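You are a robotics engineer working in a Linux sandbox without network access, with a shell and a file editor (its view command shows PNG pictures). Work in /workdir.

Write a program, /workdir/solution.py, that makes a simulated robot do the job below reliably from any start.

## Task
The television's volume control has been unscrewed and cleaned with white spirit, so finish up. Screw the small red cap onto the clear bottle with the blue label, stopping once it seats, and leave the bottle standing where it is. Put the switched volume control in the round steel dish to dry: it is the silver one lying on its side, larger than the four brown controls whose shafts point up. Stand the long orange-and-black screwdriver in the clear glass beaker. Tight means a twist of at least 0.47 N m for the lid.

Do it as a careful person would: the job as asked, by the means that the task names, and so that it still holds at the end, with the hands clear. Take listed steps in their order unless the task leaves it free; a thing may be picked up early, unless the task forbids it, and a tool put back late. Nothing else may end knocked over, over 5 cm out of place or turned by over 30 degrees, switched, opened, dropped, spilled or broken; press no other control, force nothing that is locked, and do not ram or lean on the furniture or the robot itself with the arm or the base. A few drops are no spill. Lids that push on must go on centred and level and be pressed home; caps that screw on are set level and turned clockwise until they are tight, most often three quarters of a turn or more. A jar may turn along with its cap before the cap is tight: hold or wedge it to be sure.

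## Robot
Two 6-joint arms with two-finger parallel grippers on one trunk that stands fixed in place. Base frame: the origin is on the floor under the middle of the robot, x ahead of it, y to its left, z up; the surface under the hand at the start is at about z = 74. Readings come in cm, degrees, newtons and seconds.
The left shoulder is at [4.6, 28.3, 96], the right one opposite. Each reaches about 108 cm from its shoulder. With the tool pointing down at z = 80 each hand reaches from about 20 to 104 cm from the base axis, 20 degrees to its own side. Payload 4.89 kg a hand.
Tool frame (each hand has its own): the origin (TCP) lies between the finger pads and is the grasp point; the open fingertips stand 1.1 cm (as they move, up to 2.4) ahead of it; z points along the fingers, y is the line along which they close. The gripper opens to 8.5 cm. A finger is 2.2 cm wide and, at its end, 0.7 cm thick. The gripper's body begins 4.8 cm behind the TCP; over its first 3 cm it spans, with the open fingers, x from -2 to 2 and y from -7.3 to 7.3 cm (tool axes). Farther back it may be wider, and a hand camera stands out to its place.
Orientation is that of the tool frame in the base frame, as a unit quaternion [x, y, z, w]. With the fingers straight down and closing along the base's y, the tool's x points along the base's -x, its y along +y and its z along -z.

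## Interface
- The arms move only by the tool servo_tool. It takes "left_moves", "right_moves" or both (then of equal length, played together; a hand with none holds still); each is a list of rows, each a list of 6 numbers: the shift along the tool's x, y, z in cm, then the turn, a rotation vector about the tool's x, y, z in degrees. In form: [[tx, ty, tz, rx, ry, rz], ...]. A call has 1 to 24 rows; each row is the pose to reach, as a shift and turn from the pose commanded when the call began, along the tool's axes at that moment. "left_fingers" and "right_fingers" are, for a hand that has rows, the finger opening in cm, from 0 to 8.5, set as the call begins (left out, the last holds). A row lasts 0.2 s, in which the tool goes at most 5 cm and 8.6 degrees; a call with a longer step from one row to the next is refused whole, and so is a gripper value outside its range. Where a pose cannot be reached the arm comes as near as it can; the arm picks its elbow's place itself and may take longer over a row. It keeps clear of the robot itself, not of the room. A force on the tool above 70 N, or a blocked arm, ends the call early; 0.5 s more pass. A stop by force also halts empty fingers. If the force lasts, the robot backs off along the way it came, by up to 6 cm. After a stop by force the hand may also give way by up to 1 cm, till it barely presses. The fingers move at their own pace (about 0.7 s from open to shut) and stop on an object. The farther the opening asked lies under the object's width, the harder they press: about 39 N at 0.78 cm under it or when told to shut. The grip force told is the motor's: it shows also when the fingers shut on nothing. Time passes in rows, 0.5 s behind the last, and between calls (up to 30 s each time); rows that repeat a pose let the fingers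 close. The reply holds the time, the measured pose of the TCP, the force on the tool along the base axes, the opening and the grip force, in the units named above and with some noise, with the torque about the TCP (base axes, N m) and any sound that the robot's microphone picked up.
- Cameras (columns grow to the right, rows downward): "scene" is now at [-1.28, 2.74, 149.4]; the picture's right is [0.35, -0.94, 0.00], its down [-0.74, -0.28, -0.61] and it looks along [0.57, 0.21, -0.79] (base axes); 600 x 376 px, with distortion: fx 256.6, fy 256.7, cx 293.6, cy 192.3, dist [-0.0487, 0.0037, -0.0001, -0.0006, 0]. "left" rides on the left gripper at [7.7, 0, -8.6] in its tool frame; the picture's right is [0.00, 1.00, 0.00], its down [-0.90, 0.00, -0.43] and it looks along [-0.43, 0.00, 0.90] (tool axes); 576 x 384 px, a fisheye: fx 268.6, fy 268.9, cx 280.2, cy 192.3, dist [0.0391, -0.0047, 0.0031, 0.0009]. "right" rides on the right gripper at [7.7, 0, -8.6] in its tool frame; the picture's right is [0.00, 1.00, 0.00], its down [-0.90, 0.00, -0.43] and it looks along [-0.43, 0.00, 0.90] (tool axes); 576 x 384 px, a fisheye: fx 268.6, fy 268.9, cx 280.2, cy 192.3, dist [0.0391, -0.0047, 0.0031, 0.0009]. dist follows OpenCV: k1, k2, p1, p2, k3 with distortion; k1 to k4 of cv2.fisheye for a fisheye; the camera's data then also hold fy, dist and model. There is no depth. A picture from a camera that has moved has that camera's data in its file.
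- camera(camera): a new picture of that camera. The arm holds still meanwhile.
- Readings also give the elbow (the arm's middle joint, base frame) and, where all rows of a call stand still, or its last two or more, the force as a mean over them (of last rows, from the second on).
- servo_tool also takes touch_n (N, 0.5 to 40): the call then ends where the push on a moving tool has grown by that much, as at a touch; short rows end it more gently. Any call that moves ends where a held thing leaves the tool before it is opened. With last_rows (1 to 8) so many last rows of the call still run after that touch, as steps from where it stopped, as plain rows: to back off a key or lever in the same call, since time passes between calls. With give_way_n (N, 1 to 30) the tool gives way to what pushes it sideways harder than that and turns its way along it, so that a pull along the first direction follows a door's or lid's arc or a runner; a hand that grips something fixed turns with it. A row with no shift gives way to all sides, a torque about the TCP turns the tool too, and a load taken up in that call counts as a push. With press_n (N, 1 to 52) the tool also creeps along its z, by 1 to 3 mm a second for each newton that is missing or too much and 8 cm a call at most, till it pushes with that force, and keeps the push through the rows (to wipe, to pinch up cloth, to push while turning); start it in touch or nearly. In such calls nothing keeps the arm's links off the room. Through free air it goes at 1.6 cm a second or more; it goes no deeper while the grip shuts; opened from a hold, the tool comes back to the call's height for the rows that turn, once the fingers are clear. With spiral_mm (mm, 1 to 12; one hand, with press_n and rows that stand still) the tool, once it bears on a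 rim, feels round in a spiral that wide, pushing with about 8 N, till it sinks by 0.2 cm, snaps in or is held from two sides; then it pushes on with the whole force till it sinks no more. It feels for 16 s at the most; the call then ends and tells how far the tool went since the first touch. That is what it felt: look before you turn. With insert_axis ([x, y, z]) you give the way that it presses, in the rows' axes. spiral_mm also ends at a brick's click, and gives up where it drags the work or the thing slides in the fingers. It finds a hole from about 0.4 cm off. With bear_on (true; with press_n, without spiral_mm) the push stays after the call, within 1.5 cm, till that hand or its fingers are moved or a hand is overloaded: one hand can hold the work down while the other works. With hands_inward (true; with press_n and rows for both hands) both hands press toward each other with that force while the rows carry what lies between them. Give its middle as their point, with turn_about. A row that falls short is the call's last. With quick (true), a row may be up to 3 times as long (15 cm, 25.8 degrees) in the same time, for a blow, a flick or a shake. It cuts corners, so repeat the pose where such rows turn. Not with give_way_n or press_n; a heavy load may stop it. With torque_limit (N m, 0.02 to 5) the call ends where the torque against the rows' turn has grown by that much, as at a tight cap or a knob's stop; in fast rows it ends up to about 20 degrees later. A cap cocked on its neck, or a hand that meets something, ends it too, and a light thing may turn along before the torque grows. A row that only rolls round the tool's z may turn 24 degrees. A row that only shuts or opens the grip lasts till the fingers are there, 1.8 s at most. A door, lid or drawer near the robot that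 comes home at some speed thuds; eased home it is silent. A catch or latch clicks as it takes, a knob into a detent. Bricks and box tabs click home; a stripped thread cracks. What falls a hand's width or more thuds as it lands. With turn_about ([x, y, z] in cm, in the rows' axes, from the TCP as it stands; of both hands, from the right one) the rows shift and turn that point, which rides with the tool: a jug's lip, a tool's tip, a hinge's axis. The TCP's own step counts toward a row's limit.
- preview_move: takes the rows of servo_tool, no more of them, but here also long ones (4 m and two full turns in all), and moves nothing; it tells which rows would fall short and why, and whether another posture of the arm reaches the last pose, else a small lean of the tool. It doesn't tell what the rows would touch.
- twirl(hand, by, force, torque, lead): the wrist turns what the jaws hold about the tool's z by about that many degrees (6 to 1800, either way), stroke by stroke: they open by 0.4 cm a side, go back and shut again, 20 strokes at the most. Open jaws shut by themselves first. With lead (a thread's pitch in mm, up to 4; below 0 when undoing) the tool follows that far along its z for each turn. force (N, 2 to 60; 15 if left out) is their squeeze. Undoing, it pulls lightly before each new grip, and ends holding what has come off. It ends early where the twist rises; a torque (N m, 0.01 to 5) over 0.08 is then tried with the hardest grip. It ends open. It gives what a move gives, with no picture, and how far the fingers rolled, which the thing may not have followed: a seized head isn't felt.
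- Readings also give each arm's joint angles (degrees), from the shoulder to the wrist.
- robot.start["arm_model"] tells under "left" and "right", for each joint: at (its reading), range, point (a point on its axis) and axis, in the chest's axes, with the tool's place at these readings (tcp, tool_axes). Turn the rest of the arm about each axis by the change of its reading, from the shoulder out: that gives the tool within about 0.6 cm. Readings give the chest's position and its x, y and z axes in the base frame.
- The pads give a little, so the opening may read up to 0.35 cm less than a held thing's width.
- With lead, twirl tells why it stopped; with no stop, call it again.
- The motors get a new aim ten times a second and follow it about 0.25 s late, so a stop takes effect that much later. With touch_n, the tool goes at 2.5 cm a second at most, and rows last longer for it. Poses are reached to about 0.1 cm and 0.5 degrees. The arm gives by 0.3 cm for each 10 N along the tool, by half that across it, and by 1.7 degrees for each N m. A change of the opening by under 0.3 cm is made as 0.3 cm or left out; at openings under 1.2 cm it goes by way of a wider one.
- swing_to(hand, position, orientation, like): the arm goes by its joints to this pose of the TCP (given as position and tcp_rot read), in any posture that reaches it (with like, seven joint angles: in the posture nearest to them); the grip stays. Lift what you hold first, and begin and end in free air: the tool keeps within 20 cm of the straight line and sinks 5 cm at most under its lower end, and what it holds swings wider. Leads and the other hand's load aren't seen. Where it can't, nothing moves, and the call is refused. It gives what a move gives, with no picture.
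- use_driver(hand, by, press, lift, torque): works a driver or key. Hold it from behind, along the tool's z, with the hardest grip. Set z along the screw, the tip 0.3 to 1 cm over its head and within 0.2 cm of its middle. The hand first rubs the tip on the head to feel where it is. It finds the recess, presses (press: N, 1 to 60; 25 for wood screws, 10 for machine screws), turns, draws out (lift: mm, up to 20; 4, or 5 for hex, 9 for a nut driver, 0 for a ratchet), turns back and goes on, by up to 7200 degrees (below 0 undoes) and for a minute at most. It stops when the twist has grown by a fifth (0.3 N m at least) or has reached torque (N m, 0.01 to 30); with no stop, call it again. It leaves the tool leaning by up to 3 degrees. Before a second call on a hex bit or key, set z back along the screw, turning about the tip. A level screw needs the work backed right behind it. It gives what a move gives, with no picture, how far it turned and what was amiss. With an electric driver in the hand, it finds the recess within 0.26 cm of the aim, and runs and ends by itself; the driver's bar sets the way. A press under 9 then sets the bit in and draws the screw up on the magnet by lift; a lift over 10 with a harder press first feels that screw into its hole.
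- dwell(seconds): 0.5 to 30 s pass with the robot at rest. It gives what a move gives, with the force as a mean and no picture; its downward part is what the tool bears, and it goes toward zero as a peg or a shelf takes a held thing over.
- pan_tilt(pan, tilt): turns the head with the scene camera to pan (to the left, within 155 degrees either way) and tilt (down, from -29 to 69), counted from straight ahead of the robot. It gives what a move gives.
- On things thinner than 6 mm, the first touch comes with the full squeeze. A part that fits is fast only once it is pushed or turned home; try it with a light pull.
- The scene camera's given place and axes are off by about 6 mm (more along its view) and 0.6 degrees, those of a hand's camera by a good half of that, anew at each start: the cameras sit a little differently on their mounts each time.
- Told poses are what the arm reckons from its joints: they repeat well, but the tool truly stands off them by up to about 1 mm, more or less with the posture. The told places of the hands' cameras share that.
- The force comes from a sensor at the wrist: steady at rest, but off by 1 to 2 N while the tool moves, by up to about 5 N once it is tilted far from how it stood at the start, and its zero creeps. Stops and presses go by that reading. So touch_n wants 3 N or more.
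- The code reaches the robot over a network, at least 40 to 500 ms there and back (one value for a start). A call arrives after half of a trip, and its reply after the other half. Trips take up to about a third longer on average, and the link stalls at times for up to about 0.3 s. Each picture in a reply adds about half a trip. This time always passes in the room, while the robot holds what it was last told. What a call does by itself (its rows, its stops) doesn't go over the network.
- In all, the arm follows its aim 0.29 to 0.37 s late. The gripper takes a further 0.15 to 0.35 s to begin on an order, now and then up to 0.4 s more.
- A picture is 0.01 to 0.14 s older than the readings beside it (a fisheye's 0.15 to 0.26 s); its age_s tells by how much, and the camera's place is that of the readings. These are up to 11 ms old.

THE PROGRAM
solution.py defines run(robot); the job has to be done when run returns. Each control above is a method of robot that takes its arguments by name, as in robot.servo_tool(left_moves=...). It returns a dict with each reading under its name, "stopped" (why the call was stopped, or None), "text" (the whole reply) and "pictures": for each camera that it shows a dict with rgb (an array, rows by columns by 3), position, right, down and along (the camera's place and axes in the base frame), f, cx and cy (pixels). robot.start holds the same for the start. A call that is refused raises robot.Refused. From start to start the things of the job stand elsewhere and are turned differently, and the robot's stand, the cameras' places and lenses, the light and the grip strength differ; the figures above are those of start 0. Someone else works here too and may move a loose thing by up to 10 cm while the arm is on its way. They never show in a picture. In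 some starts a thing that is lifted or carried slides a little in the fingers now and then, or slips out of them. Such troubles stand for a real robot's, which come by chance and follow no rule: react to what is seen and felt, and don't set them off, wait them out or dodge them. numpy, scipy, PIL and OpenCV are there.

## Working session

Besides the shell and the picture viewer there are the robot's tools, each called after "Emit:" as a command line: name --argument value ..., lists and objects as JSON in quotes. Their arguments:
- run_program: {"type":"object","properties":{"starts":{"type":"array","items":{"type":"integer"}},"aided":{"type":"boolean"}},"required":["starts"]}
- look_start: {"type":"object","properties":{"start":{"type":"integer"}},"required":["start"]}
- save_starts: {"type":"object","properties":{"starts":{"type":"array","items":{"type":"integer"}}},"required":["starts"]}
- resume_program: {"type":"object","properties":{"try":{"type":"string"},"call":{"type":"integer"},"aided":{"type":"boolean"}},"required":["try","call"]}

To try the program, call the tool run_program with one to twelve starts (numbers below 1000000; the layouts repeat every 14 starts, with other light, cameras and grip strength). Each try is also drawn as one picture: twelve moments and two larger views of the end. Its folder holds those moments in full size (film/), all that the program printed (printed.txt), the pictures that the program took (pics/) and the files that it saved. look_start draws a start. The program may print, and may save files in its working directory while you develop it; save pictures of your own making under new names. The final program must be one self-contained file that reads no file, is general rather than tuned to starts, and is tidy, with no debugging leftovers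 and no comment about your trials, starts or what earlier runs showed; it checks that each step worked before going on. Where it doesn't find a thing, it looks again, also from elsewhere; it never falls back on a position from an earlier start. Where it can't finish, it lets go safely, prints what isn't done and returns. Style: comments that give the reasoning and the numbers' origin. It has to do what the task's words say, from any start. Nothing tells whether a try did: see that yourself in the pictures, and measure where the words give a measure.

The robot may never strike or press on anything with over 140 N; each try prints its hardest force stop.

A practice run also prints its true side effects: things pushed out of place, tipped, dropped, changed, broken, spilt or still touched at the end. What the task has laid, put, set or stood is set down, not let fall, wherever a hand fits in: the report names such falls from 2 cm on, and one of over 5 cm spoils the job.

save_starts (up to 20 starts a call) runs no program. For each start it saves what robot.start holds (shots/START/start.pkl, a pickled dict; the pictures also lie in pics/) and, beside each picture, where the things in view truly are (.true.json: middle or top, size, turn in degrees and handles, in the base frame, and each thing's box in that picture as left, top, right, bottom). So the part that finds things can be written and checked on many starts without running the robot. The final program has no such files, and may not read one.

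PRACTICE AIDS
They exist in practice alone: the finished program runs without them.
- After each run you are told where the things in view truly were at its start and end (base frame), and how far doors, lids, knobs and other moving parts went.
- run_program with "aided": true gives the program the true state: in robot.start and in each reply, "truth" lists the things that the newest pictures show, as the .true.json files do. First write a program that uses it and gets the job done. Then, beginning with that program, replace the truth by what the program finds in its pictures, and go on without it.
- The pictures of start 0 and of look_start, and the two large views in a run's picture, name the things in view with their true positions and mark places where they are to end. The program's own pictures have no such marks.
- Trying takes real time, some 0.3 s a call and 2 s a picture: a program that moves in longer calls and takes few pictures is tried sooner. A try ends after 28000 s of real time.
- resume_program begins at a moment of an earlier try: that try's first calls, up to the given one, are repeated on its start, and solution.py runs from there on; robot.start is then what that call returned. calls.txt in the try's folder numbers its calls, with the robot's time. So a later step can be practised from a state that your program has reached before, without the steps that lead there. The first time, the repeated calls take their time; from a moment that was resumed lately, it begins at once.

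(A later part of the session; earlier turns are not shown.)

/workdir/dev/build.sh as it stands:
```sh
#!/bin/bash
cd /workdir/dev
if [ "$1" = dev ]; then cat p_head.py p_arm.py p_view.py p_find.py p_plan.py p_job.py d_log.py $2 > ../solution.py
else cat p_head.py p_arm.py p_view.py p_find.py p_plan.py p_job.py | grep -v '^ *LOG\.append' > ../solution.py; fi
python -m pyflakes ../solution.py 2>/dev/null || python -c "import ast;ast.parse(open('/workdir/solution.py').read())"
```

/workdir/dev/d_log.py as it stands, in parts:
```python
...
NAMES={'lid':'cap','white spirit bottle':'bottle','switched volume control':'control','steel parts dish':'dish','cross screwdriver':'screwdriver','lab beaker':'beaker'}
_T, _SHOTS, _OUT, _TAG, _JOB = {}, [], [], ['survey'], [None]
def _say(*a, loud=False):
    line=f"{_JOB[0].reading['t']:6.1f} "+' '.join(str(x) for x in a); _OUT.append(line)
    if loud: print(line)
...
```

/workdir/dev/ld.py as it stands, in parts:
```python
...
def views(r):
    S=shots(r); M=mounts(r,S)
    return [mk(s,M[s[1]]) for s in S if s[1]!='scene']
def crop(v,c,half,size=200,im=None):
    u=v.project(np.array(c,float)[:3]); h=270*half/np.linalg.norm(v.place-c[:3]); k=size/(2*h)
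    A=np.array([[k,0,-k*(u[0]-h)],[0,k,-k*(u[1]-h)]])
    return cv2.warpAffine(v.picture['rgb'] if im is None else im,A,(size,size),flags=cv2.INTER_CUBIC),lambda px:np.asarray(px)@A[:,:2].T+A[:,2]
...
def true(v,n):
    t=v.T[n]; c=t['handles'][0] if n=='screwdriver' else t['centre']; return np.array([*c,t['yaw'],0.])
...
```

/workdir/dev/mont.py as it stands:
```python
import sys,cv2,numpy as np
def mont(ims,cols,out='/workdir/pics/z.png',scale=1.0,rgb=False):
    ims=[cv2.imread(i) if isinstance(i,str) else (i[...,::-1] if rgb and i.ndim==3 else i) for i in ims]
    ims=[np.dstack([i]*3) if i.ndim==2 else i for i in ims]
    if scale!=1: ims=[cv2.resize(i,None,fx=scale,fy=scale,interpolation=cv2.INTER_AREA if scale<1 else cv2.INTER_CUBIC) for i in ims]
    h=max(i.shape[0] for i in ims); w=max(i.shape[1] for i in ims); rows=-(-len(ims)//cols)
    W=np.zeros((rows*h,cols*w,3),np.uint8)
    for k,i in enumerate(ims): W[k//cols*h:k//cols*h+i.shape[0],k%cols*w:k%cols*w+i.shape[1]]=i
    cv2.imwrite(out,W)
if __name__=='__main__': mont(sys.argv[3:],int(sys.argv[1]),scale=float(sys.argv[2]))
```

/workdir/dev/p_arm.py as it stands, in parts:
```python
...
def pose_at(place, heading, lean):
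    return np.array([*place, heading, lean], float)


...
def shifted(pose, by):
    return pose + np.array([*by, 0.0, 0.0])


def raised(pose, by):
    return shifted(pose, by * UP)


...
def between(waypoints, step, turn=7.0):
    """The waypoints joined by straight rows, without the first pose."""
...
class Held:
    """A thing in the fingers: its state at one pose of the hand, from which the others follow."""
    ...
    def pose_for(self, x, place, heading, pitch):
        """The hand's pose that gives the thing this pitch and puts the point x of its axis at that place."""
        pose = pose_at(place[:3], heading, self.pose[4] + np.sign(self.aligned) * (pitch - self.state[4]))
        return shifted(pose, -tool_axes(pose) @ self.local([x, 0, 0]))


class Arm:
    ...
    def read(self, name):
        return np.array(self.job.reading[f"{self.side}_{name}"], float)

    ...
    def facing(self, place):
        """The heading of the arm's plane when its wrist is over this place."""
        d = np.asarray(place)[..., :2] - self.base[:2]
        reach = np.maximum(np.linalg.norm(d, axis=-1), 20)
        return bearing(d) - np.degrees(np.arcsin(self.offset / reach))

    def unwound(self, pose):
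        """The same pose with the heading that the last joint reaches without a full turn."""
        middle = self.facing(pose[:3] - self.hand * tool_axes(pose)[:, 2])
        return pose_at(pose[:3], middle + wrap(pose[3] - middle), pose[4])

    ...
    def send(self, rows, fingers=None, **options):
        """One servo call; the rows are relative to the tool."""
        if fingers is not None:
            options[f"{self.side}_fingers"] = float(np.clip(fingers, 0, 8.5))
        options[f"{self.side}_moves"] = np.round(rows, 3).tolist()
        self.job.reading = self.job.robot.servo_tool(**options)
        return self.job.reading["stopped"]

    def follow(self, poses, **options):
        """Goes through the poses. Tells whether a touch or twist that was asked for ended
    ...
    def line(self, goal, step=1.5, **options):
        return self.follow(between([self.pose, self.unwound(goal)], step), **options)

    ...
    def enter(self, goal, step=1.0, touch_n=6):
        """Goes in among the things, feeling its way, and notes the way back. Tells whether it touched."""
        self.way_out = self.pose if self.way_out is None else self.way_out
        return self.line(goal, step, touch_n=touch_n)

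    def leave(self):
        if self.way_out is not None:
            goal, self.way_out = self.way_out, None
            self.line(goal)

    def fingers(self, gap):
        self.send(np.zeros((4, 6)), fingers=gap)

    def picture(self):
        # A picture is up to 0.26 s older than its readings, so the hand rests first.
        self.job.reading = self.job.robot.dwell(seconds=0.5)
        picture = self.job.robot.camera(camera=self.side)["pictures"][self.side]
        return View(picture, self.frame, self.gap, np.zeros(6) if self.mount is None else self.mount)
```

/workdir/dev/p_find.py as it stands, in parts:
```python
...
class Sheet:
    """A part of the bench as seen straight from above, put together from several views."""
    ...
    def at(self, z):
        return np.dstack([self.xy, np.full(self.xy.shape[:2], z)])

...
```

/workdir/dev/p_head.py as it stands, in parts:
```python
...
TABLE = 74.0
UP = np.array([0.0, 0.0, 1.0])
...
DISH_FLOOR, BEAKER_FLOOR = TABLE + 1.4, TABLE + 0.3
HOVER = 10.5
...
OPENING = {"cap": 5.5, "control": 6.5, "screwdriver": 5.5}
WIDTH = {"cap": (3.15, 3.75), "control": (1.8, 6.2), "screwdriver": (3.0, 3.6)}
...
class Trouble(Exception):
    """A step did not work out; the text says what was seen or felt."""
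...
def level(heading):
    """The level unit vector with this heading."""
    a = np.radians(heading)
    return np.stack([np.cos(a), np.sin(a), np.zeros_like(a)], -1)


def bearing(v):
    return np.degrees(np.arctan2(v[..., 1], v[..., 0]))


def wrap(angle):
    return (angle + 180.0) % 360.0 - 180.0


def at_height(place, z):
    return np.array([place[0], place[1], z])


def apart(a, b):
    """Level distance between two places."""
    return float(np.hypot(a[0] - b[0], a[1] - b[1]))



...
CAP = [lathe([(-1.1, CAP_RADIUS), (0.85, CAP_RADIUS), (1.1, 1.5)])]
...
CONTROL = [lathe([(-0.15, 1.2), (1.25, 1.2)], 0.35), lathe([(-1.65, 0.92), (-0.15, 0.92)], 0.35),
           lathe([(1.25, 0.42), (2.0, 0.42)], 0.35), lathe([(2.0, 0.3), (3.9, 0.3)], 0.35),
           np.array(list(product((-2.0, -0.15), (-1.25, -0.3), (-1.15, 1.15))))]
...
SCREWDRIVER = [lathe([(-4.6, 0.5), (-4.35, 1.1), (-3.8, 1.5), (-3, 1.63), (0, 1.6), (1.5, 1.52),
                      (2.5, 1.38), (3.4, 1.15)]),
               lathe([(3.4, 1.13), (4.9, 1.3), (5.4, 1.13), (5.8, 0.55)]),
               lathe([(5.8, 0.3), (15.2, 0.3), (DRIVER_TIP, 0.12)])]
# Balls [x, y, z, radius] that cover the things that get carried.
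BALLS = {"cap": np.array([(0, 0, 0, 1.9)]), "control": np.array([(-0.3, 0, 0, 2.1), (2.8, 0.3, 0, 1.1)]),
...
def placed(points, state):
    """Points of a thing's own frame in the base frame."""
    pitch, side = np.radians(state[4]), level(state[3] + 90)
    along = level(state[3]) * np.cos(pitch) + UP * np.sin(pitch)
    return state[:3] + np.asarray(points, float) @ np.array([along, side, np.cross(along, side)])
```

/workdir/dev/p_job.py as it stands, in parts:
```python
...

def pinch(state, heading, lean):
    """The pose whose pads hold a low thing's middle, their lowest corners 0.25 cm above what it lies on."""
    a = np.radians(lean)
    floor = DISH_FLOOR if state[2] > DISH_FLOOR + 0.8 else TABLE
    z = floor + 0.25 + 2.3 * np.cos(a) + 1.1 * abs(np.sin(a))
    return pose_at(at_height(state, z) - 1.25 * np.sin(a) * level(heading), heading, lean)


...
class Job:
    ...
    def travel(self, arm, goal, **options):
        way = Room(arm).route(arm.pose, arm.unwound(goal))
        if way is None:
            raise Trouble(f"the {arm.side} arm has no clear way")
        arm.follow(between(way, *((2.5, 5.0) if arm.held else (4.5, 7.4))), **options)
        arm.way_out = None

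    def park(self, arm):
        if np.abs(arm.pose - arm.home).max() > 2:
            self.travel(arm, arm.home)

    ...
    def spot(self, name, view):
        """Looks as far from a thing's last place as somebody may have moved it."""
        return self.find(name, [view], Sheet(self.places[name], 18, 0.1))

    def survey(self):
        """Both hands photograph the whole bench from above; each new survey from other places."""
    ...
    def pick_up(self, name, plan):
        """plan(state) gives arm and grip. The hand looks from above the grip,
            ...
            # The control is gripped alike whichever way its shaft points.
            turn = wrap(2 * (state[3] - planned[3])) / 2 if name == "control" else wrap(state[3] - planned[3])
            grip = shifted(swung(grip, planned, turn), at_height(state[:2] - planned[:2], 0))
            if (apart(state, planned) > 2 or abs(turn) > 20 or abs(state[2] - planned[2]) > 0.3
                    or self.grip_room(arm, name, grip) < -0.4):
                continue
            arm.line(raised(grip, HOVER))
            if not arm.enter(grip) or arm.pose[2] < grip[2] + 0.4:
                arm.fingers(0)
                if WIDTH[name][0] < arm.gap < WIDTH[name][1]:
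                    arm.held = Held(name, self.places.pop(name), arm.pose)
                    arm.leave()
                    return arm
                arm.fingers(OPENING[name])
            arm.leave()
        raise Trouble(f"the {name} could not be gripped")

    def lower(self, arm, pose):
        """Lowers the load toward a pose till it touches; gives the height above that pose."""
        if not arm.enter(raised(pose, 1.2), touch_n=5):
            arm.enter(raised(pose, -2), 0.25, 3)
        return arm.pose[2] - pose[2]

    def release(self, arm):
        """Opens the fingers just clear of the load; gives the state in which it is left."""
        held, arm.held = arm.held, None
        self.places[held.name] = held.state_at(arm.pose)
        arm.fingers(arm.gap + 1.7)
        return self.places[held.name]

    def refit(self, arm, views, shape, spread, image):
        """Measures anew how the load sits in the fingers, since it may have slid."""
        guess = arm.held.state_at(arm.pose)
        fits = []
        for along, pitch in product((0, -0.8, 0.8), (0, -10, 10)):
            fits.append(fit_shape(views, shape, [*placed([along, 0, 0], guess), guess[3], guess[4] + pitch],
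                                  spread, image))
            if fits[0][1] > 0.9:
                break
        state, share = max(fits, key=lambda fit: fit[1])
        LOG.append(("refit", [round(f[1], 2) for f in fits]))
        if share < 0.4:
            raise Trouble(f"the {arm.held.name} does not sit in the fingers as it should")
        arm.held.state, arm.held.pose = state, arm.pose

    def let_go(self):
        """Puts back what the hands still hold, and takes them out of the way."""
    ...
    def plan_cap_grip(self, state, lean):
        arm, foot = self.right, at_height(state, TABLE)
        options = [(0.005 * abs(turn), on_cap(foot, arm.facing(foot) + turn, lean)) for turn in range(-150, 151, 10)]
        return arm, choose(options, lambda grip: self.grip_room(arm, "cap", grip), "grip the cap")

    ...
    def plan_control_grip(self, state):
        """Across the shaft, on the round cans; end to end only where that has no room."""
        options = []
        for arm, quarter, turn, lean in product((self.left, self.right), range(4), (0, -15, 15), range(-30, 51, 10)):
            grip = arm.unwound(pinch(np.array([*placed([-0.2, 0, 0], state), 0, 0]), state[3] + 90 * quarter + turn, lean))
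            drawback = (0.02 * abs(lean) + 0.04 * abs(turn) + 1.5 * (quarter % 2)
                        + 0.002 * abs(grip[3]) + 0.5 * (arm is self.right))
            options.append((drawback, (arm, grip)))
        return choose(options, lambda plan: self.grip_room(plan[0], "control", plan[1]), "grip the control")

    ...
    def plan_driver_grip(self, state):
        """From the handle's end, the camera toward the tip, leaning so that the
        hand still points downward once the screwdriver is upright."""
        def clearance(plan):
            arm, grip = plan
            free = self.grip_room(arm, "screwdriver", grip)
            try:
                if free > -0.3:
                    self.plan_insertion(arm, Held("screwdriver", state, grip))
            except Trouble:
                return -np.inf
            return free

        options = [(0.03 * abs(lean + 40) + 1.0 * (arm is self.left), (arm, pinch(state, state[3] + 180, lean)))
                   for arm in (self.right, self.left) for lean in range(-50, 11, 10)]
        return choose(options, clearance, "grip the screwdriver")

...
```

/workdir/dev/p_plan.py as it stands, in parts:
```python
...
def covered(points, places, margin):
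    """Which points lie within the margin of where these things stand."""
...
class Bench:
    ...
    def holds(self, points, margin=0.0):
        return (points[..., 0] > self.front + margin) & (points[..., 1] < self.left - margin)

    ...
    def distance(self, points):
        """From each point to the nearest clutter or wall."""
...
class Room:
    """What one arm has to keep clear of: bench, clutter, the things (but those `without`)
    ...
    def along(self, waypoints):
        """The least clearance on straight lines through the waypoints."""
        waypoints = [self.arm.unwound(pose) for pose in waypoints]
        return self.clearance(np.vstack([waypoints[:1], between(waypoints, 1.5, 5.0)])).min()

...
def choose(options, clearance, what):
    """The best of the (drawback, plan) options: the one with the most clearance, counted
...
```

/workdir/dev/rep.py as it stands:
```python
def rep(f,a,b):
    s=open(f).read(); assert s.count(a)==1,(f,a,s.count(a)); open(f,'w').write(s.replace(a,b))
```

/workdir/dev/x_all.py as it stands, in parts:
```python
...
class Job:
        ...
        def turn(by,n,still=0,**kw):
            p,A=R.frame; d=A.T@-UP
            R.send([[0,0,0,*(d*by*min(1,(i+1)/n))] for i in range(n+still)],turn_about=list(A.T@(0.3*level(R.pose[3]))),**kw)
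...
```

View /workdir/pics/z.png

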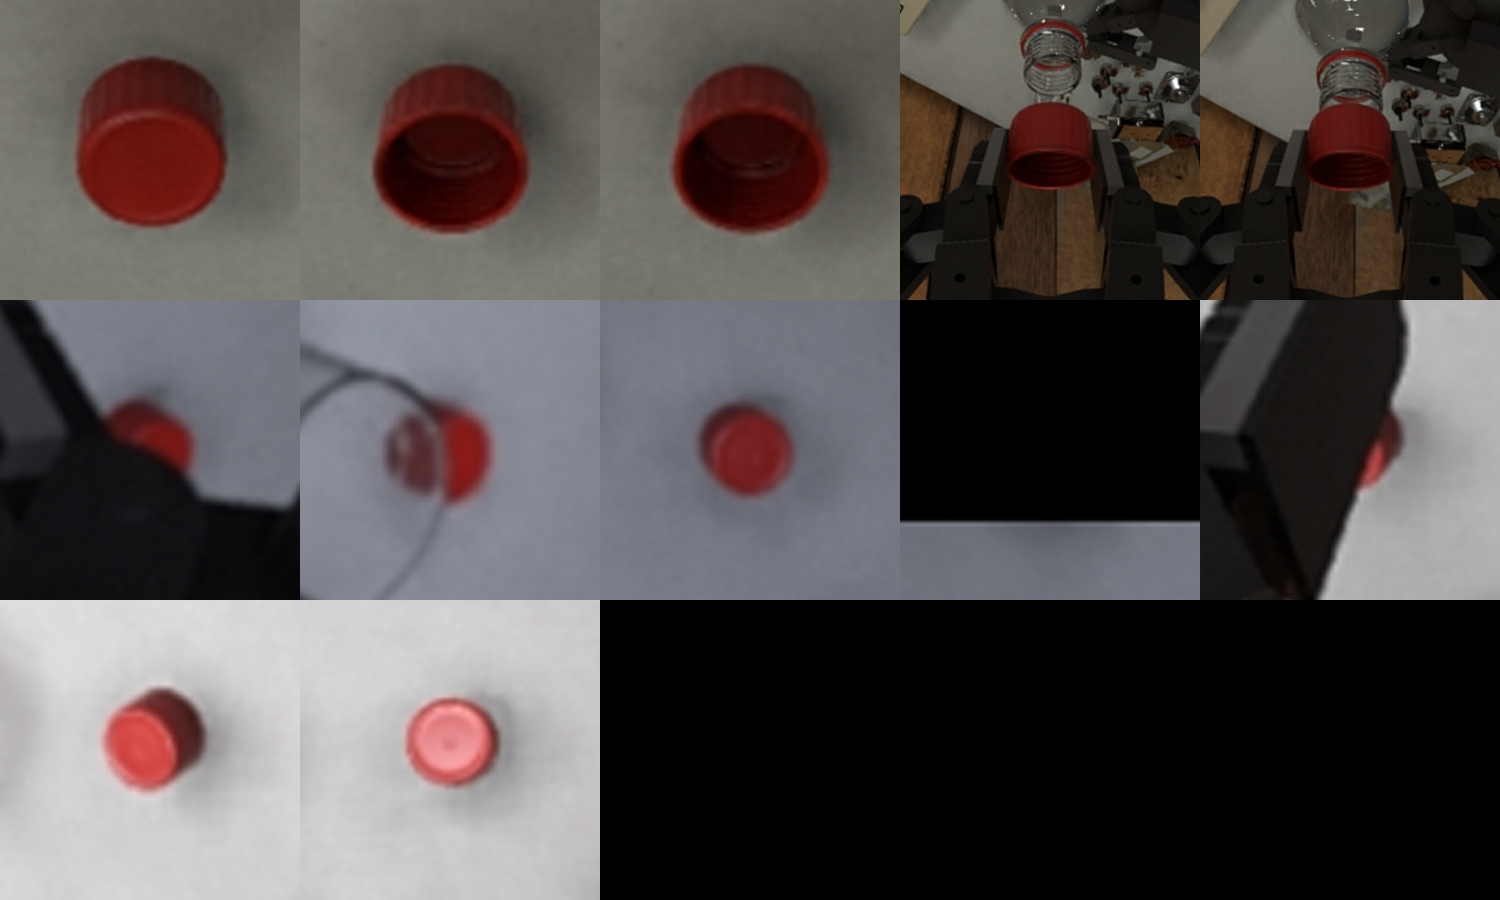

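```bash
cd /workdir/dev
python - <<'E'
from rep import rep
rep('p_head.py','''# Balls [x, y, z, radius] that cover''','''SHAPES = {"cap": CAP, "control": CONTROL, "screwdriver": SCREWDRIVER}
# Balls [x, y, z, radius] that cover''')
s=open('p_head.py').read()
s+='''

def underside(name, state):
    """The height of a thing's lowest point."""
    return placed(np.vstack(SHAPES[name]), state)[:, 2].min()


def resting(name, place, yaw, pitch):
    """The state of a thing that rests on this place."""
    state = np.array([*place[:3], yaw, pitch], float)
    return raised(state, place[2] - underside(name, state))
'''
open('p_head.py','w').write(s)
rep('p_job.py','''def pinch(state, heading, lean):
    """The pose whose pads hold a low thing's middle, their lowest corners 0.25 cm above what it lies on."""
    a = np.radians(lean)
    floor = DISH_FLOOR if state[2] > DISH_FLOOR + 0.8 else TABLE
    z = floor + 0.25 + 2.3 * np.cos(a) + 1.1 * abs(np.sin(a))
    return pose_at(at_height(state, z) - 1.25 * np.sin(a) * level(heading), heading, lean)
''','''def pinch(name, state, heading, lean):
    """The pose whose pads hold a low thing's middle, their lowest corners 0.25 cm above what it lies on."""
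    a = np.radians(lean)
    z = max(underside(name, state), TABLE) + 0.25 + 2.3 * np.cos(a) + 1.1 * abs(np.sin(a))
    return pose_at(at_height(state, z) - 1.25 * np.sin(a) * level(heading), heading, lean)
''')
rep('p_job.py','pinch(np.array([*placed([-0.2, 0, 0], state), 0, 0]), state[3] + 90 * quarter + turn, lean)','pinch("control", state, state[3] + 90 * quarter + turn, lean)')
rep('p_job.py','pinch(state, state[3] + 180, lean)','pinch("screwdriver", state, state[3] + 180, lean)')
rep('p_job.py','''                arm.fingers(0)
                if WIDTH[name][0] < arm.gap < WIDTH[name][1]:
                    arm.held = Held(name, self.places.pop(name), arm.pose)
                    arm.leave()
                    return arm
                arm.fingers(OPENING[name])
            arm.leave()
        raise Trouble(f"the {name} could not be gripped")
''','''                self.grasp(arm, name)
            arm.leave()
            if arm.held:
                return arm
        raise Trouble(f"the {name} could not be gripped")

    def grasp(self, arm, name):
        """Shuts the fingers, and opens them again unless they stop at the thing's width."""
        arm.fingers(0)
        if WIDTH[name][0] < arm.gap < WIDTH[name][1]:
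            arm.held = Held(name, self.places.pop(name), arm.pose)
        else:
            arm.fingers(OPENING[name])
''')
rep('p_job.py','''    def refit(self''','''    def free_spot(self, arm):
        """A bare place on the bench, and a heading at which the hand can rock to and fro over it."""
        grid = Sheet((self.bench.front + 22, np.sign(arm.base[1]) * 5), (12, 35), 3).at(TABLE).reshape(-1, 3)
        bare = self.bench.holds(grid, 10) & (self.bench.distance(grid) > 5) & ~covered(grid, self.places, 6)
        options = [(0.02 * apart(place, arm.pose) + 0.005 * abs(turn), (place, arm.facing(place) + turn))
                   for place in grid[bare] for turn in range(-90, 91, 30)]
        room = Room(arm, gap=6.5, load=np.zeros((0, 4)))
        return choose(options, lambda spot: room.along([pose_at(spot[0] + up * UP, spot[1], lean) for up, lean in (
            (HOVER + 3, 45), (3, 45), (3, -45), (HOVER + 3, -45))]), f"set the {arm.held.name} down")

    def set_right(self, arm, turn):
        """Sets the load down on a free spot, and there changes its pitch by that turn. The hand
        can lean 45 degrees either way over the bench, so it takes a new grip for each quarter turn."""
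        name, (place, heading) = arm.held.name, self.free_spot(arm)
        pitches = arm.held.state[4] + np.linspace(0, turn, round(abs(turn) / 90) + 1)
        lean = -45 * np.sign(turn * arm.held.aligned)
        for pitch in pitches:
            rest = resting(name, place, 0, pitch)
            if not arm.held:
                # After the turn the pads' reach along the bench has become their reach
                # downward: it has to be such that the thing lands before the fingertips.
                grip = pinch(name, self.places[name], heading, lean)
                grip[:2] = (self.places[name][:3] - np.sign(lean) * (grip[2] - rest[2]) * level(heading))[:2]
                arm.follow(between([arm.pose, raised(arm.pose, 0.6), raised(grip, 0.6), grip], 0.5))
                self.grasp(arm, name)
                if not arm.held:
                    break
                arm.line(raised(arm.pose, 2.5))
            down = arm.unwound(arm.held.pose_for(0, rest, heading, pitch))
            if pitch == pitches[0]:
                self.travel(arm, raised(down, HOVER))
            arm.line(raised(down, 2.5))
            self.lower(arm, down)
            self.release(arm)
            arm.way_out = raised(arm.pose, HOVER)
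        arm.leave()

    def refit(self''')
E
cat > x_turn.py <<'E'

def _tt(n):
    t=_T.get(n); return (t['centre'],t['yaw'],t['tilt'],t['size'],t['foot_top_z']) if t else None
def _looks(job,arm,n,k=3):
    _TAG.append('look '+n)
    st=job.places[n]
    for h,lean in ((0,30),(0,0),(60,-30))[:k]:
        pose=raised(pinch(n,st,arm.facing(st)+h,lean),HOVER)
        try: job.travel(arm,pose,fingers=OPENING[n]); arm.picture()
        except Trouble: pass
    _TAG.pop(); _say('LOOK',n,np.round(st,1),_tt(n),loud=True)
def _grab(job,arm,n,quarter=0,lean=0):
    st=job.places[n].copy(); st[:2]=_T[n]['centre'][:2]; job.places[n]=st
    hs=[st[3]+90*quarter+180*i for i in (0,1)]; h=min(hs,key=lambda h:abs(wrap(h-arm.facing(st))))
    g=pinch(n,st,h,lean); job.travel(arm,raised(g,HOVER),fingers=OPENING[n]+1); arm.enter(g); job.grasp(arm,n); arm.leave()
def _run(robot):
    job=Job(robot); job.survey(); job.park(job.left)
    arm=job.pick_up('control',job.plan_control_grip)
    job.set_right(arm,90); _looks(job,arm,'control')
    _grab(job,arm,'control'); job.set_right(arm,90); _looks(job,arm,'control')
    _grab(job,arm,'control'); job.set_right(arm,-180); _looks(job,arm,'control',1)
    job.park(arm); arm=job.pick_up('cap',lambda s:job.plan_cap_grip(s,25)); arm.held.state[3]=arm.held.pose[3]
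    job.set_right(arm,-90); _looks(job,arm,'cap')
    _grab(job,arm,'cap'); job.set_right(arm,-90); _looks(job,arm,'cap')
    _grab(job,arm,'cap'); job.set_right(arm,180); _looks(job,arm,'cap',1)
E
./build.sh dev x_turn.py
```

```text
(no output)
```

Emit:
run_program --starts '[47]' --aided true

```text
start 47: the program ran to its end; ended at 413 s after 191 calls; force stops 0; side effects: switch pot tipped; picture: runs/015_start47/film.png
truly, at the start (base frame, cm): white spirit bottle middle [95.2, -1.9, 86.1], turned 151.0 degrees; switched volume control middle [84.8, -0.8, 75.2], turned 95.0 degrees; steel parts dish middle [58.6, 28.0, 76.1], turned -179.0 degrees; cross screwdriver middle [57.0, -14.8, 75.5], turned 47.0 degrees; lab beaker middle [72.0, -34.4, 78.7], turned 26.0 degrees; lid middle [70.0, 5.0, 75.1], turned -90.0 degrees
truly, at the end (base frame, cm): white spirit bottle middle [95.2, -1.9, 86.1], turned 151.0 degrees; switched volume control middle [56.9, 1.9, 75.9], turned -19.0 degrees; steel parts dish middle [58.6, 28.0, 76.1], turned -179.0 degrees; cross screwdriver middle [57.0, -14.8, 75.5], turned 47.0 degrees; lab beaker middle [72.0, -34.4, 78.7], turned 26.0 degrees; lid middle [64.9, 11.1, 75.1], turned 17.0 degrees; volume shaft middle [58.1, 1.4, 78.6], turned to 0.0 degrees (shut 0.0, open 300.0); orange-white-red resistor middle [85.7, 12.7, 74.2], turned -62.0 degrees; brown-black-brown resistor middle [86.6, 13.3, 74.2], turned -60.0 degrees; small snap bushing middle [85.1, 20.7, 74.3], turned -90.0 degrees; brown-red-red resistor middle [87.5, 13.5, 74.2], turned -60.0 degrees; small snap bushing middle [86.6, 19.7, 74.3], turned -90.0 degrees; red-red-brown resistor middle [88.4, 13.8, 74.2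], turned -62.0 degrees; large snap bushing middle [86.6, 22.3, 74.3], turned -90.0 degrees; large snap bushing middle [88.6, 20.6, 74.3], turned -90.0 degrees; taped neon lamp packet middle [84.5, 28.1, 74.3], turned -90.0 degrees
truly, parts that move: soldering station switch turns from 0 (shut) to 24 (open) degrees: -0 at the start, -0 to -0 on the way, -0 at the end; meter range dial turns from 0 (shut) to 180 (open) degrees: 0 at the start, 0 to 0 on the way, 0 at the end; temperature dial turns from 0 (shut) to 270 (open) degrees: 0 at the start, 0 to 0 on the way, 0 at the end; volume shaft turns from 0 (shut) to 300 (open) degrees: 0 at the start, 0 to 0 on the way, 0 at the end; black tuning shaft turns from 0 (shut) to 270 (open) degrees: -0 at the start, -0 to -0 on the way, -0 at the end; nylon tuning sleeve turns from 0 (shut) to 300 (open) degrees: -0 at the start, -0 to -0 on the way, -0 at the end; 50K control shaft turns from 0 (shut) to 280 (open) degrees: 0 at the start, 0 to 0 on the way, 0 at the end; channel shaft turns from 0 (shut) to 330 (open) degrees: 0 at the start, 0 to 0 on the way, 0 at the end
 121.4 LOOK control [ 62.   -0.   76.7 139.5  87.2] ([61.7, -0.7, 75.9], -114.0, 90, [4.0, 3.6, 2.4], [73.6, 78.3])
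 167.0 LOOK control [ 62.    0.   76.7 154.5  87. ] ([63.3, -0.3, 75.9], -26.0, 90, [4.0, 3.6, 2.4], [73.6, 78.3])
 226.9 LOOK control [ 62.   -0.   78.4 153.7 -93. ] ([56.9, 1.9, 75.9], -19.0, 90, [4.0, 3.6, 2.4], [73.6, 78.3])
 290.1 LOOK cap [ 65.   11.   75.8 -27.6   0. ] ([64.7, 10.5, 75.7], 63.0, 90, [3.5, 3.5, 2.2], [73.9, 77.6])
 348.1 LOOK cap [ 65.   11.   75.1 -27.3 -90.2] ([64.9, 11.0, 75.1], 125.0, 180, [3.5, 3.5, 2.2], [74.0, 76.2])
 412.6 LOOK cap [ 65.   11.   75.1 -28.4  89.9] ([64.9, 11.1, 75.1], 17.0, 0, [3.5, 3.5, 2.2], [74.0, 76.2])
 412.6 end cpu 26 pics 25
```

```bash
cd /workdir; awk '/pick_up control/{f=1} f' runs/015_start47/log.txt | cut -c1-150 | head -60; cd dev; cat > t22.py <<'E'
from ld import *
ims=[]
V=views('015_start47')
for i,v in enumerate(V):
    if v.tag.startswith('look') or v.tag.startswith('pick'):
        n=v.tag.split()[1]
        b=true(v,n); im,f=crop(v,b,4.5,300); cv2.putText(im,str(i),(5,20),0,0.6,(255,255,0),2); ims.append(im)
mont(ims,5,rgb=True)
E
python t22.py
```

```text
  59.8 > pick_up control
  65.0   pic9 left [ 84.2  -0.3  87.1 -70.2  19.8]
  65.0   find control [84.5 -0.5 75.2 94.8  0. ] err [-0.27  0.33  0.  ] -0
  65.0       ('grip the control', 1.31) [(0.42, 0.45), (0.05, 0.23)]
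  75.0    left [ 84.38  -0.13  76.8  -70.28  20.13] F [-0.5 -0.7  0. ] gap 3.65 37.9  []
  89.1    left [ 61.62   0.17  76.83 -25.81  20.2 ] F [-0.1 -0.1  0.5] gap 3.65 38.0 stopped in row 8 (left hand): the force on the tool changed by as
  91.1    left [ 61.62   0.17  76.84 -25.81  20.2 ] F [-0.3 -0.3  0. ] gap 5.4 0.1  []
  95.8    left [ 61.36   0.31  76.71 -25.9   44.63] F [-1.1 -0.5 -0.1] gap 3.65 37.3  []
 103.3    left [ 63.32  -0.69  77.34 -25.68 -45.61] F [0.2 0.4 2.2] gap 3.65 37.2 stopped in row 4 (left hand): the force on the tool changed by as mu
 105.3    left [ 63.32  -0.69  77.34 -25.8  -45.49] F [0.5 0.1 1.5] gap 5.35 0.1  []
 112.8 TRUTH moved control [84.8, -0.8, 75.2] [61.7, -0.7, 75.9]
 112.8   pic10 left [ 61.6   0.1  88.  -26.   29.6]
 116.6   pic11 left [ 62.   -0.1  87.7 -25.9   0.1]
 121.4   pic12 left [ 62.5   0.4  87.9  34.3 -30. ]
 121.4 LOOK control [ 62.   -0.   76.7 139.5  87.2] ([61.7, -0.7, 75.9], -114.0, 90, [4.0, 3.6, 2.4], [73.6, 78.3])
 132.4    left [ 61.73  -0.68  77.23 -40.6   -0.04] F [-0.5 -0.3  2.9] gap 3.43 37.3  []
 142.5    left [ 62.05   0.05  77.26 -25.54   0.09] F [-0.1 -0.5  1.3] gap 3.43 36.7 stopped in row 4 (left hand): the force on the tool changed by as
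 144.8    left [ 62.05   0.05  77.26 -25.54  -0.31] F [-0.3 -0.4  0.4] gap 5.21 0.1  []
 150.0    left [ 60.13   0.89  77.31 -26.07  45.09] F [-1.5 -0.4  0.3] gap 1.32 38.0  []
 152.4    left [ 60.13   0.89  77.31 -26.07  45.09] F [-1.2 -0.7 -0.2] gap 6.53 0.1  []
 158.4 TRUTH moved control [61.7, -0.7, 75.9] [63.3, -0.3, 75.9]
 158.4   pic13 left [ 61.4   0.3  88.  -25.6  29.9]
 162.2   pic14 left [ 62.    0.   87.6 -26.    0.3]
 167.0   pic15 left [ 62.5   0.4  88.   34.3 -30.3]
 167.0 LOOK control [ 62.    0.   76.7 154.5  87. ] ([63.3, -0.3, 75.9], -26.0, 90, [4.0, 3.6, 2.4], [73.6, 78.3])
 178.0    left [ 63.29  -0.35  77.24 -25.07   0.11] F [-0.5 -0.5  0.9] gap 2.4 38.2  []
 188.0    left [ 62.    -0.09  77.22 -25.65  -0.06] F [-0.1 -0.3  1.2] gap 2.4 38.1 stopped in row 5 (left hand): the force on the tool changed by as 
 190.0    left [ 62.    -0.09  77.22 -25.65  -0.06] F [-0.5 -0.3  0.4] gap 4.08 0.0  []
 195.3    left [ 63.86  -0.91  77.3  -25.85 -44.81] F [-0.3  0.   1.2] gap 2.45 37.8  []
 202.7    left [ 61.45   0.28  78.32 -25.96  45.1 ] F [-0.7 -1.2  0.6] gap 2.45 37.7 stopped in row 3 (left hand): the force on the tool changed by as
 204.9    left [ 61.44   0.28  78.32 -25.96  45.1 ] F [-1.2 -1.1 -0.4] gap 4.13 0.0  []
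 211.4    left [ 61.8    0.04  77.68 -25.69 -44.65] F [ 0.2 -0.1  2. ] gap 2.45 38.2  []
 219.3    left [ 60.72   0.54  78.16 -25.83  45.62] F [-0.9 -1.   1. ] gap 2.45 37.8 stopped in row 6 (left hand): the force on the tool changed by as
 221.3    left [ 60.72   0.54  78.16 -25.83  45.62] F [-1.4 -0.8 -0.3] gap 4.13 0.0  []
 226.9 TRUTH moved control [63.3, -0.3, 75.9] [56.9, 1.9, 75.9]
 226.9   pic16 left [ 61.4   0.2  87.7 -25.8  30. ]
 226.9 LOOK control [ 62.   -0.   78.4 153.7 -93. ] ([56.9, 1.9, 75.9], -19.0, 90, [4.0, 3.6, 2.4], [73.6, 78.3])
 230.5       ('set the control down', 1.44) ('set the control down', 1.87) ('set the control down', 1.86)
 230.5 > pick_up cap
 235.5   pic17 right [ 70.    5.2  87.2 -73.5  25. ]
 235.5   find cap [70.   5.  75.1  0.  90. ] err [-0.04 -0.03  0.  ]
 235.5       ('grip the cap', 2.0) [0.8, 0.47]
 244.2    right [ 69.86   5.16  76.68 -73.45  25.05] F [0.4 0.1 0.1] gap 3.43 37.6  []
 257.9    right [ 64.74  11.03  76.7  -27.86  25.11] F [0.5 0.3 0.4] gap 3.43 37.4 stopped in row 7 (right hand): the force on the tool changed by as 
 259.9    right [ 64.73  11.03  76.7  -27.88  25.25] F [ 0.2  0.4 -0.3] gap 5.11 0.1  []
 264.2    right [ 64.09  11.45  76.68 -27.69  44.81] F [-1.1  0.8 -1. ] gap 3.43 38.1  []
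 272.3    right [ 66.43  10.28  76.79 -27.42 -45.22] F [0.2 0.  1.3] gap 3.43 37.5 stopped in row 6 (right hand): the force on the tool changed by as 
 274.3    right [ 66.43  10.29  76.79 -27.46 -45.24] F [ 0.  -0.1  0.4] gap 5.11 0.0  []
 281.6 TRUTH moved cap [70.0, 5.0, 75.1] [64.7, 10.5, 75.7]
 281.6   pic18 right [64.5 10.7 87.3 31.9 30.3]
 285.3   pic19 right [65.  10.9 87.2 32.3 -0.2]
 290.1   pic20 right [ 65.   11.6  87.4  92.  -30. ]
 290.1 LOOK cap [ 65.   11.   75.8 -27.6   0. ] ([64.7, 10.5, 75.7], 63.0, 90, [3.5, 3.5, 2.2], [73.9, 77.6])
 302.4    right [ 64.64  10.46  76.67 -27.77   0.19] F [-0.2  0.3  0.5] gap 3.41 38.0  []
 314.1    right [ 64.98  10.98  76.65 -27.77   0.17] F [-0.1  0.3  0.8] gap 3.41 37.4 stopped in row 7 (right hand): the force on the tool changed by 
 316.1    right [ 64.97  10.98  76.65 -27.77   0.19] F [-0.2 -0.1  0.4] gap 5.09 0.0  []
 321.4    right [ 63.57  11.76  76.72 -27.58  44.88] F [-0.3  0.5 -0.5] gap 3.41 38.3  []
 330.0    right [ 65.82  10.54  76.74 -27.31 -45.33] F [-0.1  0.4  0.5] gap 3.41 37.8 stopped in row 7 (right hand): the force on the tool changed by 
 332.3    right [ 65.81  10.54  76.74 -27.31 -45.33] F [-0.1  0.5  0.4] gap 5.09 0.0  []
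 339.6   pic21 right [64.4 10.6 87.3 31.8 29.9]
```

View /workdir/pics/z.png

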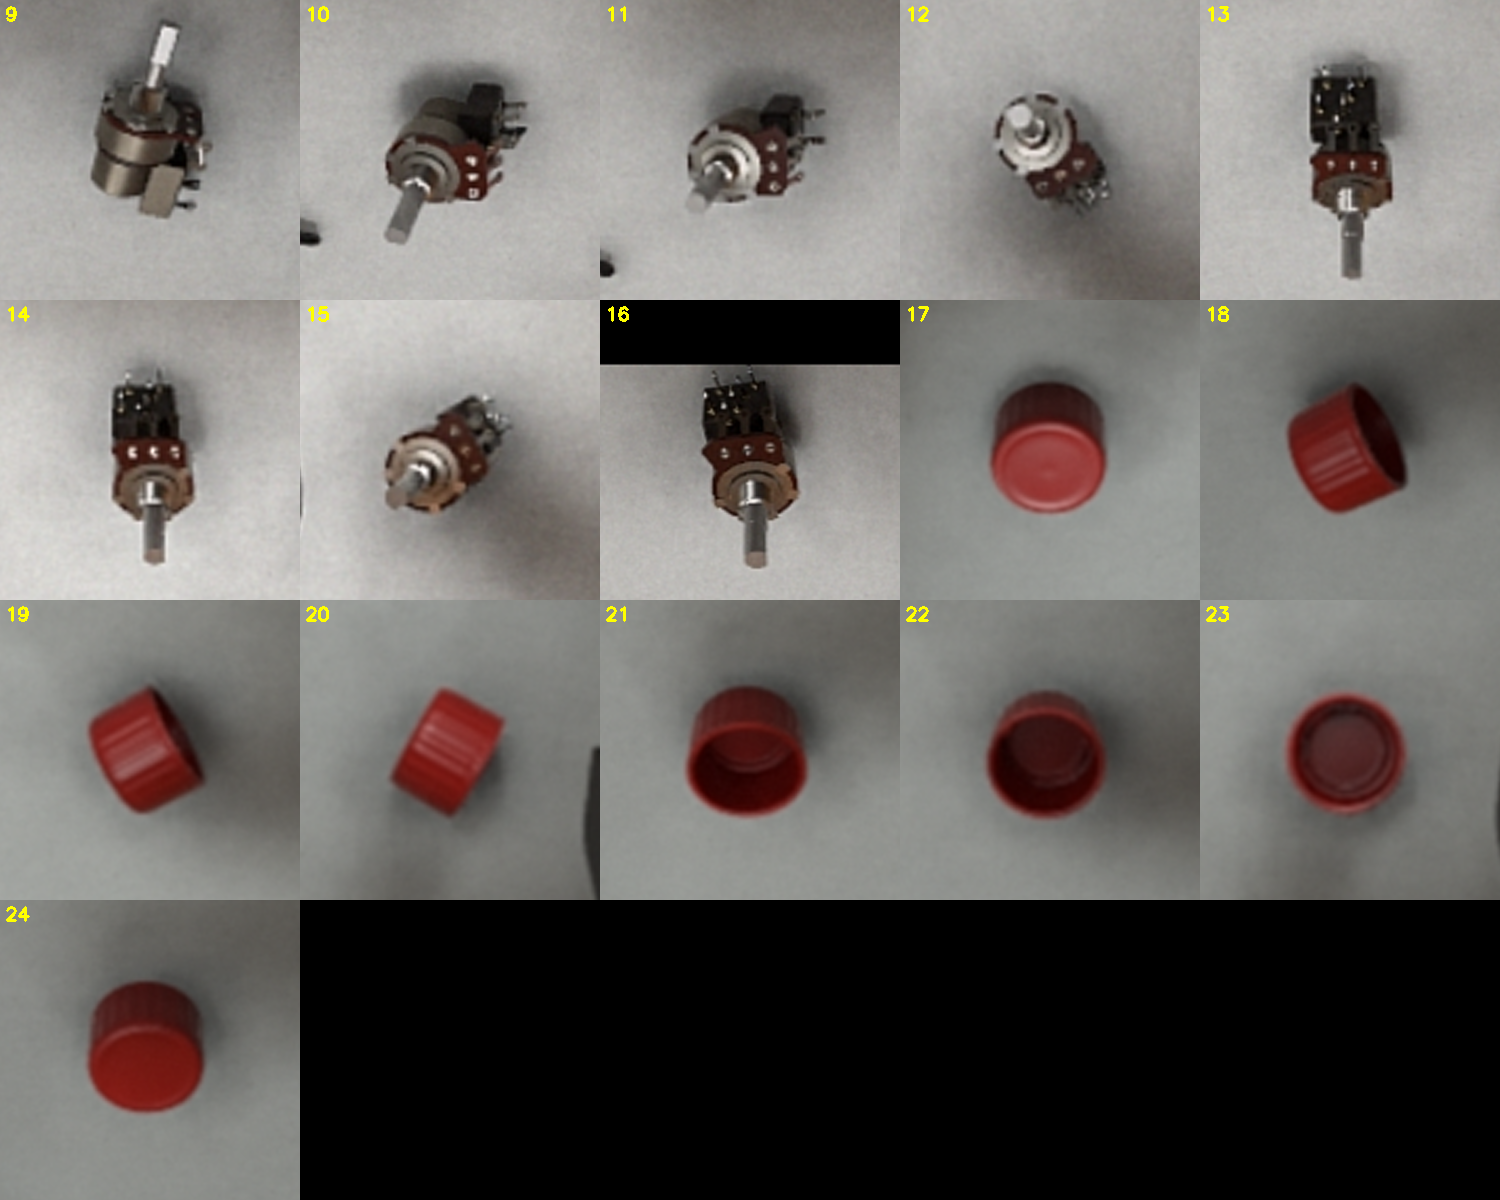

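```bash
cd /workdir/dev; cat > x_drop.py <<'E'

NAMES['volume shaft']='shaft'
def _run(robot):
    job=Job(robot); job.survey(); job.park(job.left)
    arm=job.pick_up('control',job.plan_control_grip)
    rng=np.random.default_rng(1); spot=np.array([66.,12,TABLE])
    for i in range(14):
        lean=rng.choice([-60,-45,-30,30,45]); up=rng.uniform(8,13)
        pose=pose_at(spot+up*UP,rng.uniform(-60,0),lean); job.travel(arm,pose)
        arm.held=None; roll=rng.uniform(-1,1)
        arm.send([[0,0,0,25*roll*k/4,0,20*k/4] for k in (1,2,3,4)])
        arm.fingers(8.5); robot.dwell(seconds=1)
        arm.send([[0,0,0,-25*roll*k/4,0,-20*k/4] for k in (1,2,3,4)])
        _TAG.append('look control'); job.travel(arm,pose_at(spot+24*UP+(4,0,0),0,-10)); arm.picture()
        t=_T['control']; c=np.array(t['centre']); s=_T.get('shaft'); d=np.array(s['centre'])-c if s else level(t['yaw'])
        _say('DROP',lean,round(up),c,t['yaw'],t['tilt'],np.round(d,1),loud=True)
        if not job.bench.holds(c,2): break
        st=np.array([*c[:2],75.2,bearing(d),0]); h=min([st[3],st[3]+180],key=lambda h:abs(wrap(h+20)))
        job.travel(arm,raised(pinch('control',st,h+rng.uniform(-40,40),rng.choice([-20,0,20])),HOVER),fingers=6.5); arm.picture(); _TAG.pop()
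        end=(i%2==1 and d[2]<1.5)
        if end: st[:2]+=0.9*level(st[3])[:2]; h=min([st[3]+90,st[3]-90],key=lambda h:abs(wrap(h+20)))
        g=pinch('control',st,h,0); g[2]=76.65; job.travel(arm,raised(g,HOVER),fingers=8.5); arm.enter(g); job.places['control']=st; arm.fingers(0); _say('gap',arm.gap,end,loud=True)
        arm.leave()
E
./build.sh dev x_drop.py
```

```text
(no output)
```

Emit:
run_program --starts '[47]' --aided true

```text
start 47: the program ran to its end; ended at 101 s after 45 calls; force stops 0; side effects: switch pot tipped; switch pot was dropped, not set down; switched volume control was let fall 9 cm into its place; picture: runs/016_start47/film.png
truly, at the start (base frame, cm): white spirit bottle middle [95.2, -1.9, 86.1], turned 151.0 degrees; switched volume control middle [84.8, -0.8, 75.2], turned 95.0 degrees; steel parts dish middle [58.6, 28.0, 76.1], turned -179.0 degrees; cross screwdriver middle [57.0, -14.8, 75.5], turned 47.0 degrees; lab beaker middle [72.0, -34.4, 78.7], turned 26.0 degrees; lid middle [70.0, 5.0, 75.1], turned -90.0 degrees
truly, at the end (base frame, cm): white spirit bottle middle [95.2, -1.9, 86.1], turned 151.0 degrees; switched volume control middle [50.9, 19.0, 75.1], turned 79.0 degrees; steel parts dish middle [58.6, 28.0, 76.1], turned -179.0 degrees; cross screwdriver middle [57.0, -14.8, 75.5], turned 47.0 degrees; lab beaker middle [72.0, -34.4, 78.7], turned 26.0 degrees; lid middle [70.0, 5.0, 75.1], turned -90.0 degrees; orange-white-red resistor middle [85.7, 12.7, 74.2], turned -62.0 degrees; brown-black-brown resistor middle [86.6, 13.3, 74.2], turned -60.0 degrees; small snap bushing middle [85.1, 20.7, 74.3], turned -90.0 degrees; brown-red-red resistor middle [87.5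, 13.5, 74.2], turned -60.0 degrees; small snap bushing middle [86.6, 19.7, 74.3], turned -90.0 degrees; red-red-brown resistor middle [88.4, 13.8, 74.2], turned -62.0 degrees; volume shaft middle [52.0, 21.8, 75.4], turned to 0.0 degrees (shut 0.0, open 300.0); large snap bushing middle [86.6, 22.3, 74.3], turned -90.0 degrees; large snap bushing middle [88.6, 20.6, 74.3], turned -90.0 degrees; large snap bushing middle [88.1, 23.6, 74.2], turned -90.0 degrees
truly, parts that move: soldering station switch turns from 0 (shut) to 24 (open) degrees: -0 at the start, -0 to -0 on the way, -0 at the end; meter range dial turns from 0 (shut) to 180 (open) degrees: 0 at the start, 0 to 0 on the way, 0 at the end; temperature dial turns from 0 (shut) to 270 (open) degrees: 0 at the start, 0 to 0 on the way, 0 at the end; volume shaft turns from 0 (shut) to 300 (open) degrees: 0 at the start, 0 to 0 on the way, 0 at the end; black tuning shaft turns from 0 (shut) to 270 (open) degrees: -0 at the start, -0 to -0 on the way, -0 at the end; nylon tuning sleeve turns from 0 (shut) to 300 (open) degrees: -0 at the start, -0 to -0 on the way, -0 at the end; 50K control shaft turns from 0 (shut) to 280 (open) degrees: 0 at the start, 0 to 0 on the way, 0 at the end; channel shaft turns from 0 (shut) to 330 (open) degrees: 0 at the start, 0 to 0 on the way, 0 at the end
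 100.8 DROP -30 13 [50.9 19.  75.1] 79.0 164 [1.1 2.8 0.3]
 100.8 end cpu 22 pics 11
```

```bash
cd /workdir/dev; python - <<'E'
from rep import rep
rep('x_drop.py','up=rng.uniform(8,13)','up=rng.uniform(5.5,8)')
rep('x_drop.py','spot=np.array([66.,12,TABLE])','spot=np.array([64.,5,TABLE])')
rep('x_drop.py','holds(c,2)','holds(c,0)')
rep('x_drop.py','rng.choice([-60,-45,-30,30,45])','rng.choice([-60,-55,-45,45])')
rep('x_drop.py',"job=Job(robot); job.survey(); job.park(job.left)","job=Job(robot); job.survey(); job.park(job.left); a=job.pick_up('cap',lambda s:job.plan_cap_grip(s,25)); a.held.source=shifted(a.held.source,(-12,-32,0)); job.let_go()")
rep('x_drop.py',"g=pinch('control',st,h,0); g[2]=76.65;","g=pinch('control',st,h,-35 if i%4<2 else 35); g[2]=76.8; job.places.pop('control',0);")
rep('x_drop.py',"job.places['control']=st; ","")
rep('x_drop.py',"lean=rng.choice([-60,-55,-45,45])","lean=rng.choice([30,45]) if arm.pose[4]<0 else rng.choice([-60,-45])")
E
./build.sh dev x_drop.py
```

```text
(no output)
```

Emit:
run_program --starts '[47]' --aided true

```text
start 47: the program ran to its end; ended at 116 s after 50 calls; force stops 0; side effects: switch pot is still touched; picture: runs/017_start47/film.png
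truly, at the start (base frame, cm): white spirit bottle middle [95.2, -1.9, 86.1], turned 151.0 degrees; switched volume control middle [84.8, -0.8, 75.2], turned 95.0 degrees; steel parts dish middle [58.6, 28.0, 76.1], turned -179.0 degrees; cross screwdriver middle [57.0, -14.8, 75.5], turned 47.0 degrees; lab beaker middle [72.0, -34.4, 78.7], turned 26.0 degrees; lid middle [70.0, 5.0, 75.1], turned -90.0 degrees
truly, at the end (base frame, cm): white spirit bottle middle [95.2, -1.9, 86.1], turned 151.0 degrees; switched volume control middle [84.6, -0.7, 85.7], turned 93.0 degrees; steel parts dish middle [58.6, 28.0, 76.1], turned -179.0 degrees; cross screwdriver middle [57.0, -14.8, 75.5], turned 47.0 degrees; lab beaker middle [72.0, -34.4, 78.7], turned 26.0 degrees; volume shaft middle [83.9, 2.2, 85.7], turned to 0.0 degrees (shut 0.0, open 300.0); orange-white-red resistor middle [85.7, 12.7, 74.2], turned -62.0 degrees; brown-black-brown resistor middle [86.6, 13.3, 74.2], turned -60.0 degrees; small electrolytic capacitor middle [90.8, 12.6, 74.3], turned -55.0 degrees; brown-red-red resistor middle [87.5, 13.5, 74.2], turned -60.0 degrees; red-red-brown resistor middle [88.4, 13.8, 74.2], turned -62.0 degrees; small electrolytic capacitor middle [91.6, 13.6, 74.3], turned -56.0 degrees; four-lug terminal strip middle [96.2, 12.4, 74.3], turned -139.0 degrees; six-lug terminal strip middle [95.6, 15.0, 74.3], turned -135.0 degrees; rotary potentiometer middle [99.5, 12.1, 74.9], turned 126.0 degrees; large snap bushing middle [88.6, 20.6, 74.3], turned -90.0 degrees
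truly, parts that move: soldering station switch turns from 0 (shut) to 24 (open) degrees: -0 at the start, -0 to -0 on the way, -0 at the end; meter range dial turns from 0 (shut) to 180 (open) degrees: 0 at the start, 0 to 0 on the way, 0 at the end; temperature dial turns from 0 (shut) to 270 (open) degrees: 0 at the start, 0 to 0 on the way, 0 at the end; volume shaft turns from 0 (shut) to 300 (open) degrees: 0 at the start, 0 to 0 on the way, 0 at the end; black tuning shaft turns from 0 (shut) to 270 (open) degrees: -0 at the start, -0 to -0 on the way, -0 at the end; nylon tuning sleeve turns from 0 (shut) to 300 (open) degrees: -0 at the start, -0 to -0 on the way, -0 at the end; 50K control shaft turns from 0 (shut) to 280 (open) degrees: 0 at the start, 0 to 0 on the way, 0 at the end; channel shaft turns from 0 (shut) to 330 (open) degrees: 0 at the start, 0 to 0 on the way, 0 at the end
Traceback (most recent call last):
  File "solution.py", line 1612, in run
    try: _run(robot)
         ~~~~^^^^^^^
  File "solution.py", line 1625, in _run
    pose=pose_at(spot+up*UP,rng.uniform(-60,0),lean); job.travel(arm,pose)
                                                      ~~~~~~~~~~^^^^^^^^^^
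  File "solution.py", line 1012, in travel
    raise Trouble(f"the {arm.side} arm has no clear way")
<run_path>.Trouble: the left arm has no clear way

 116.0 end cpu 16 pics 11
```

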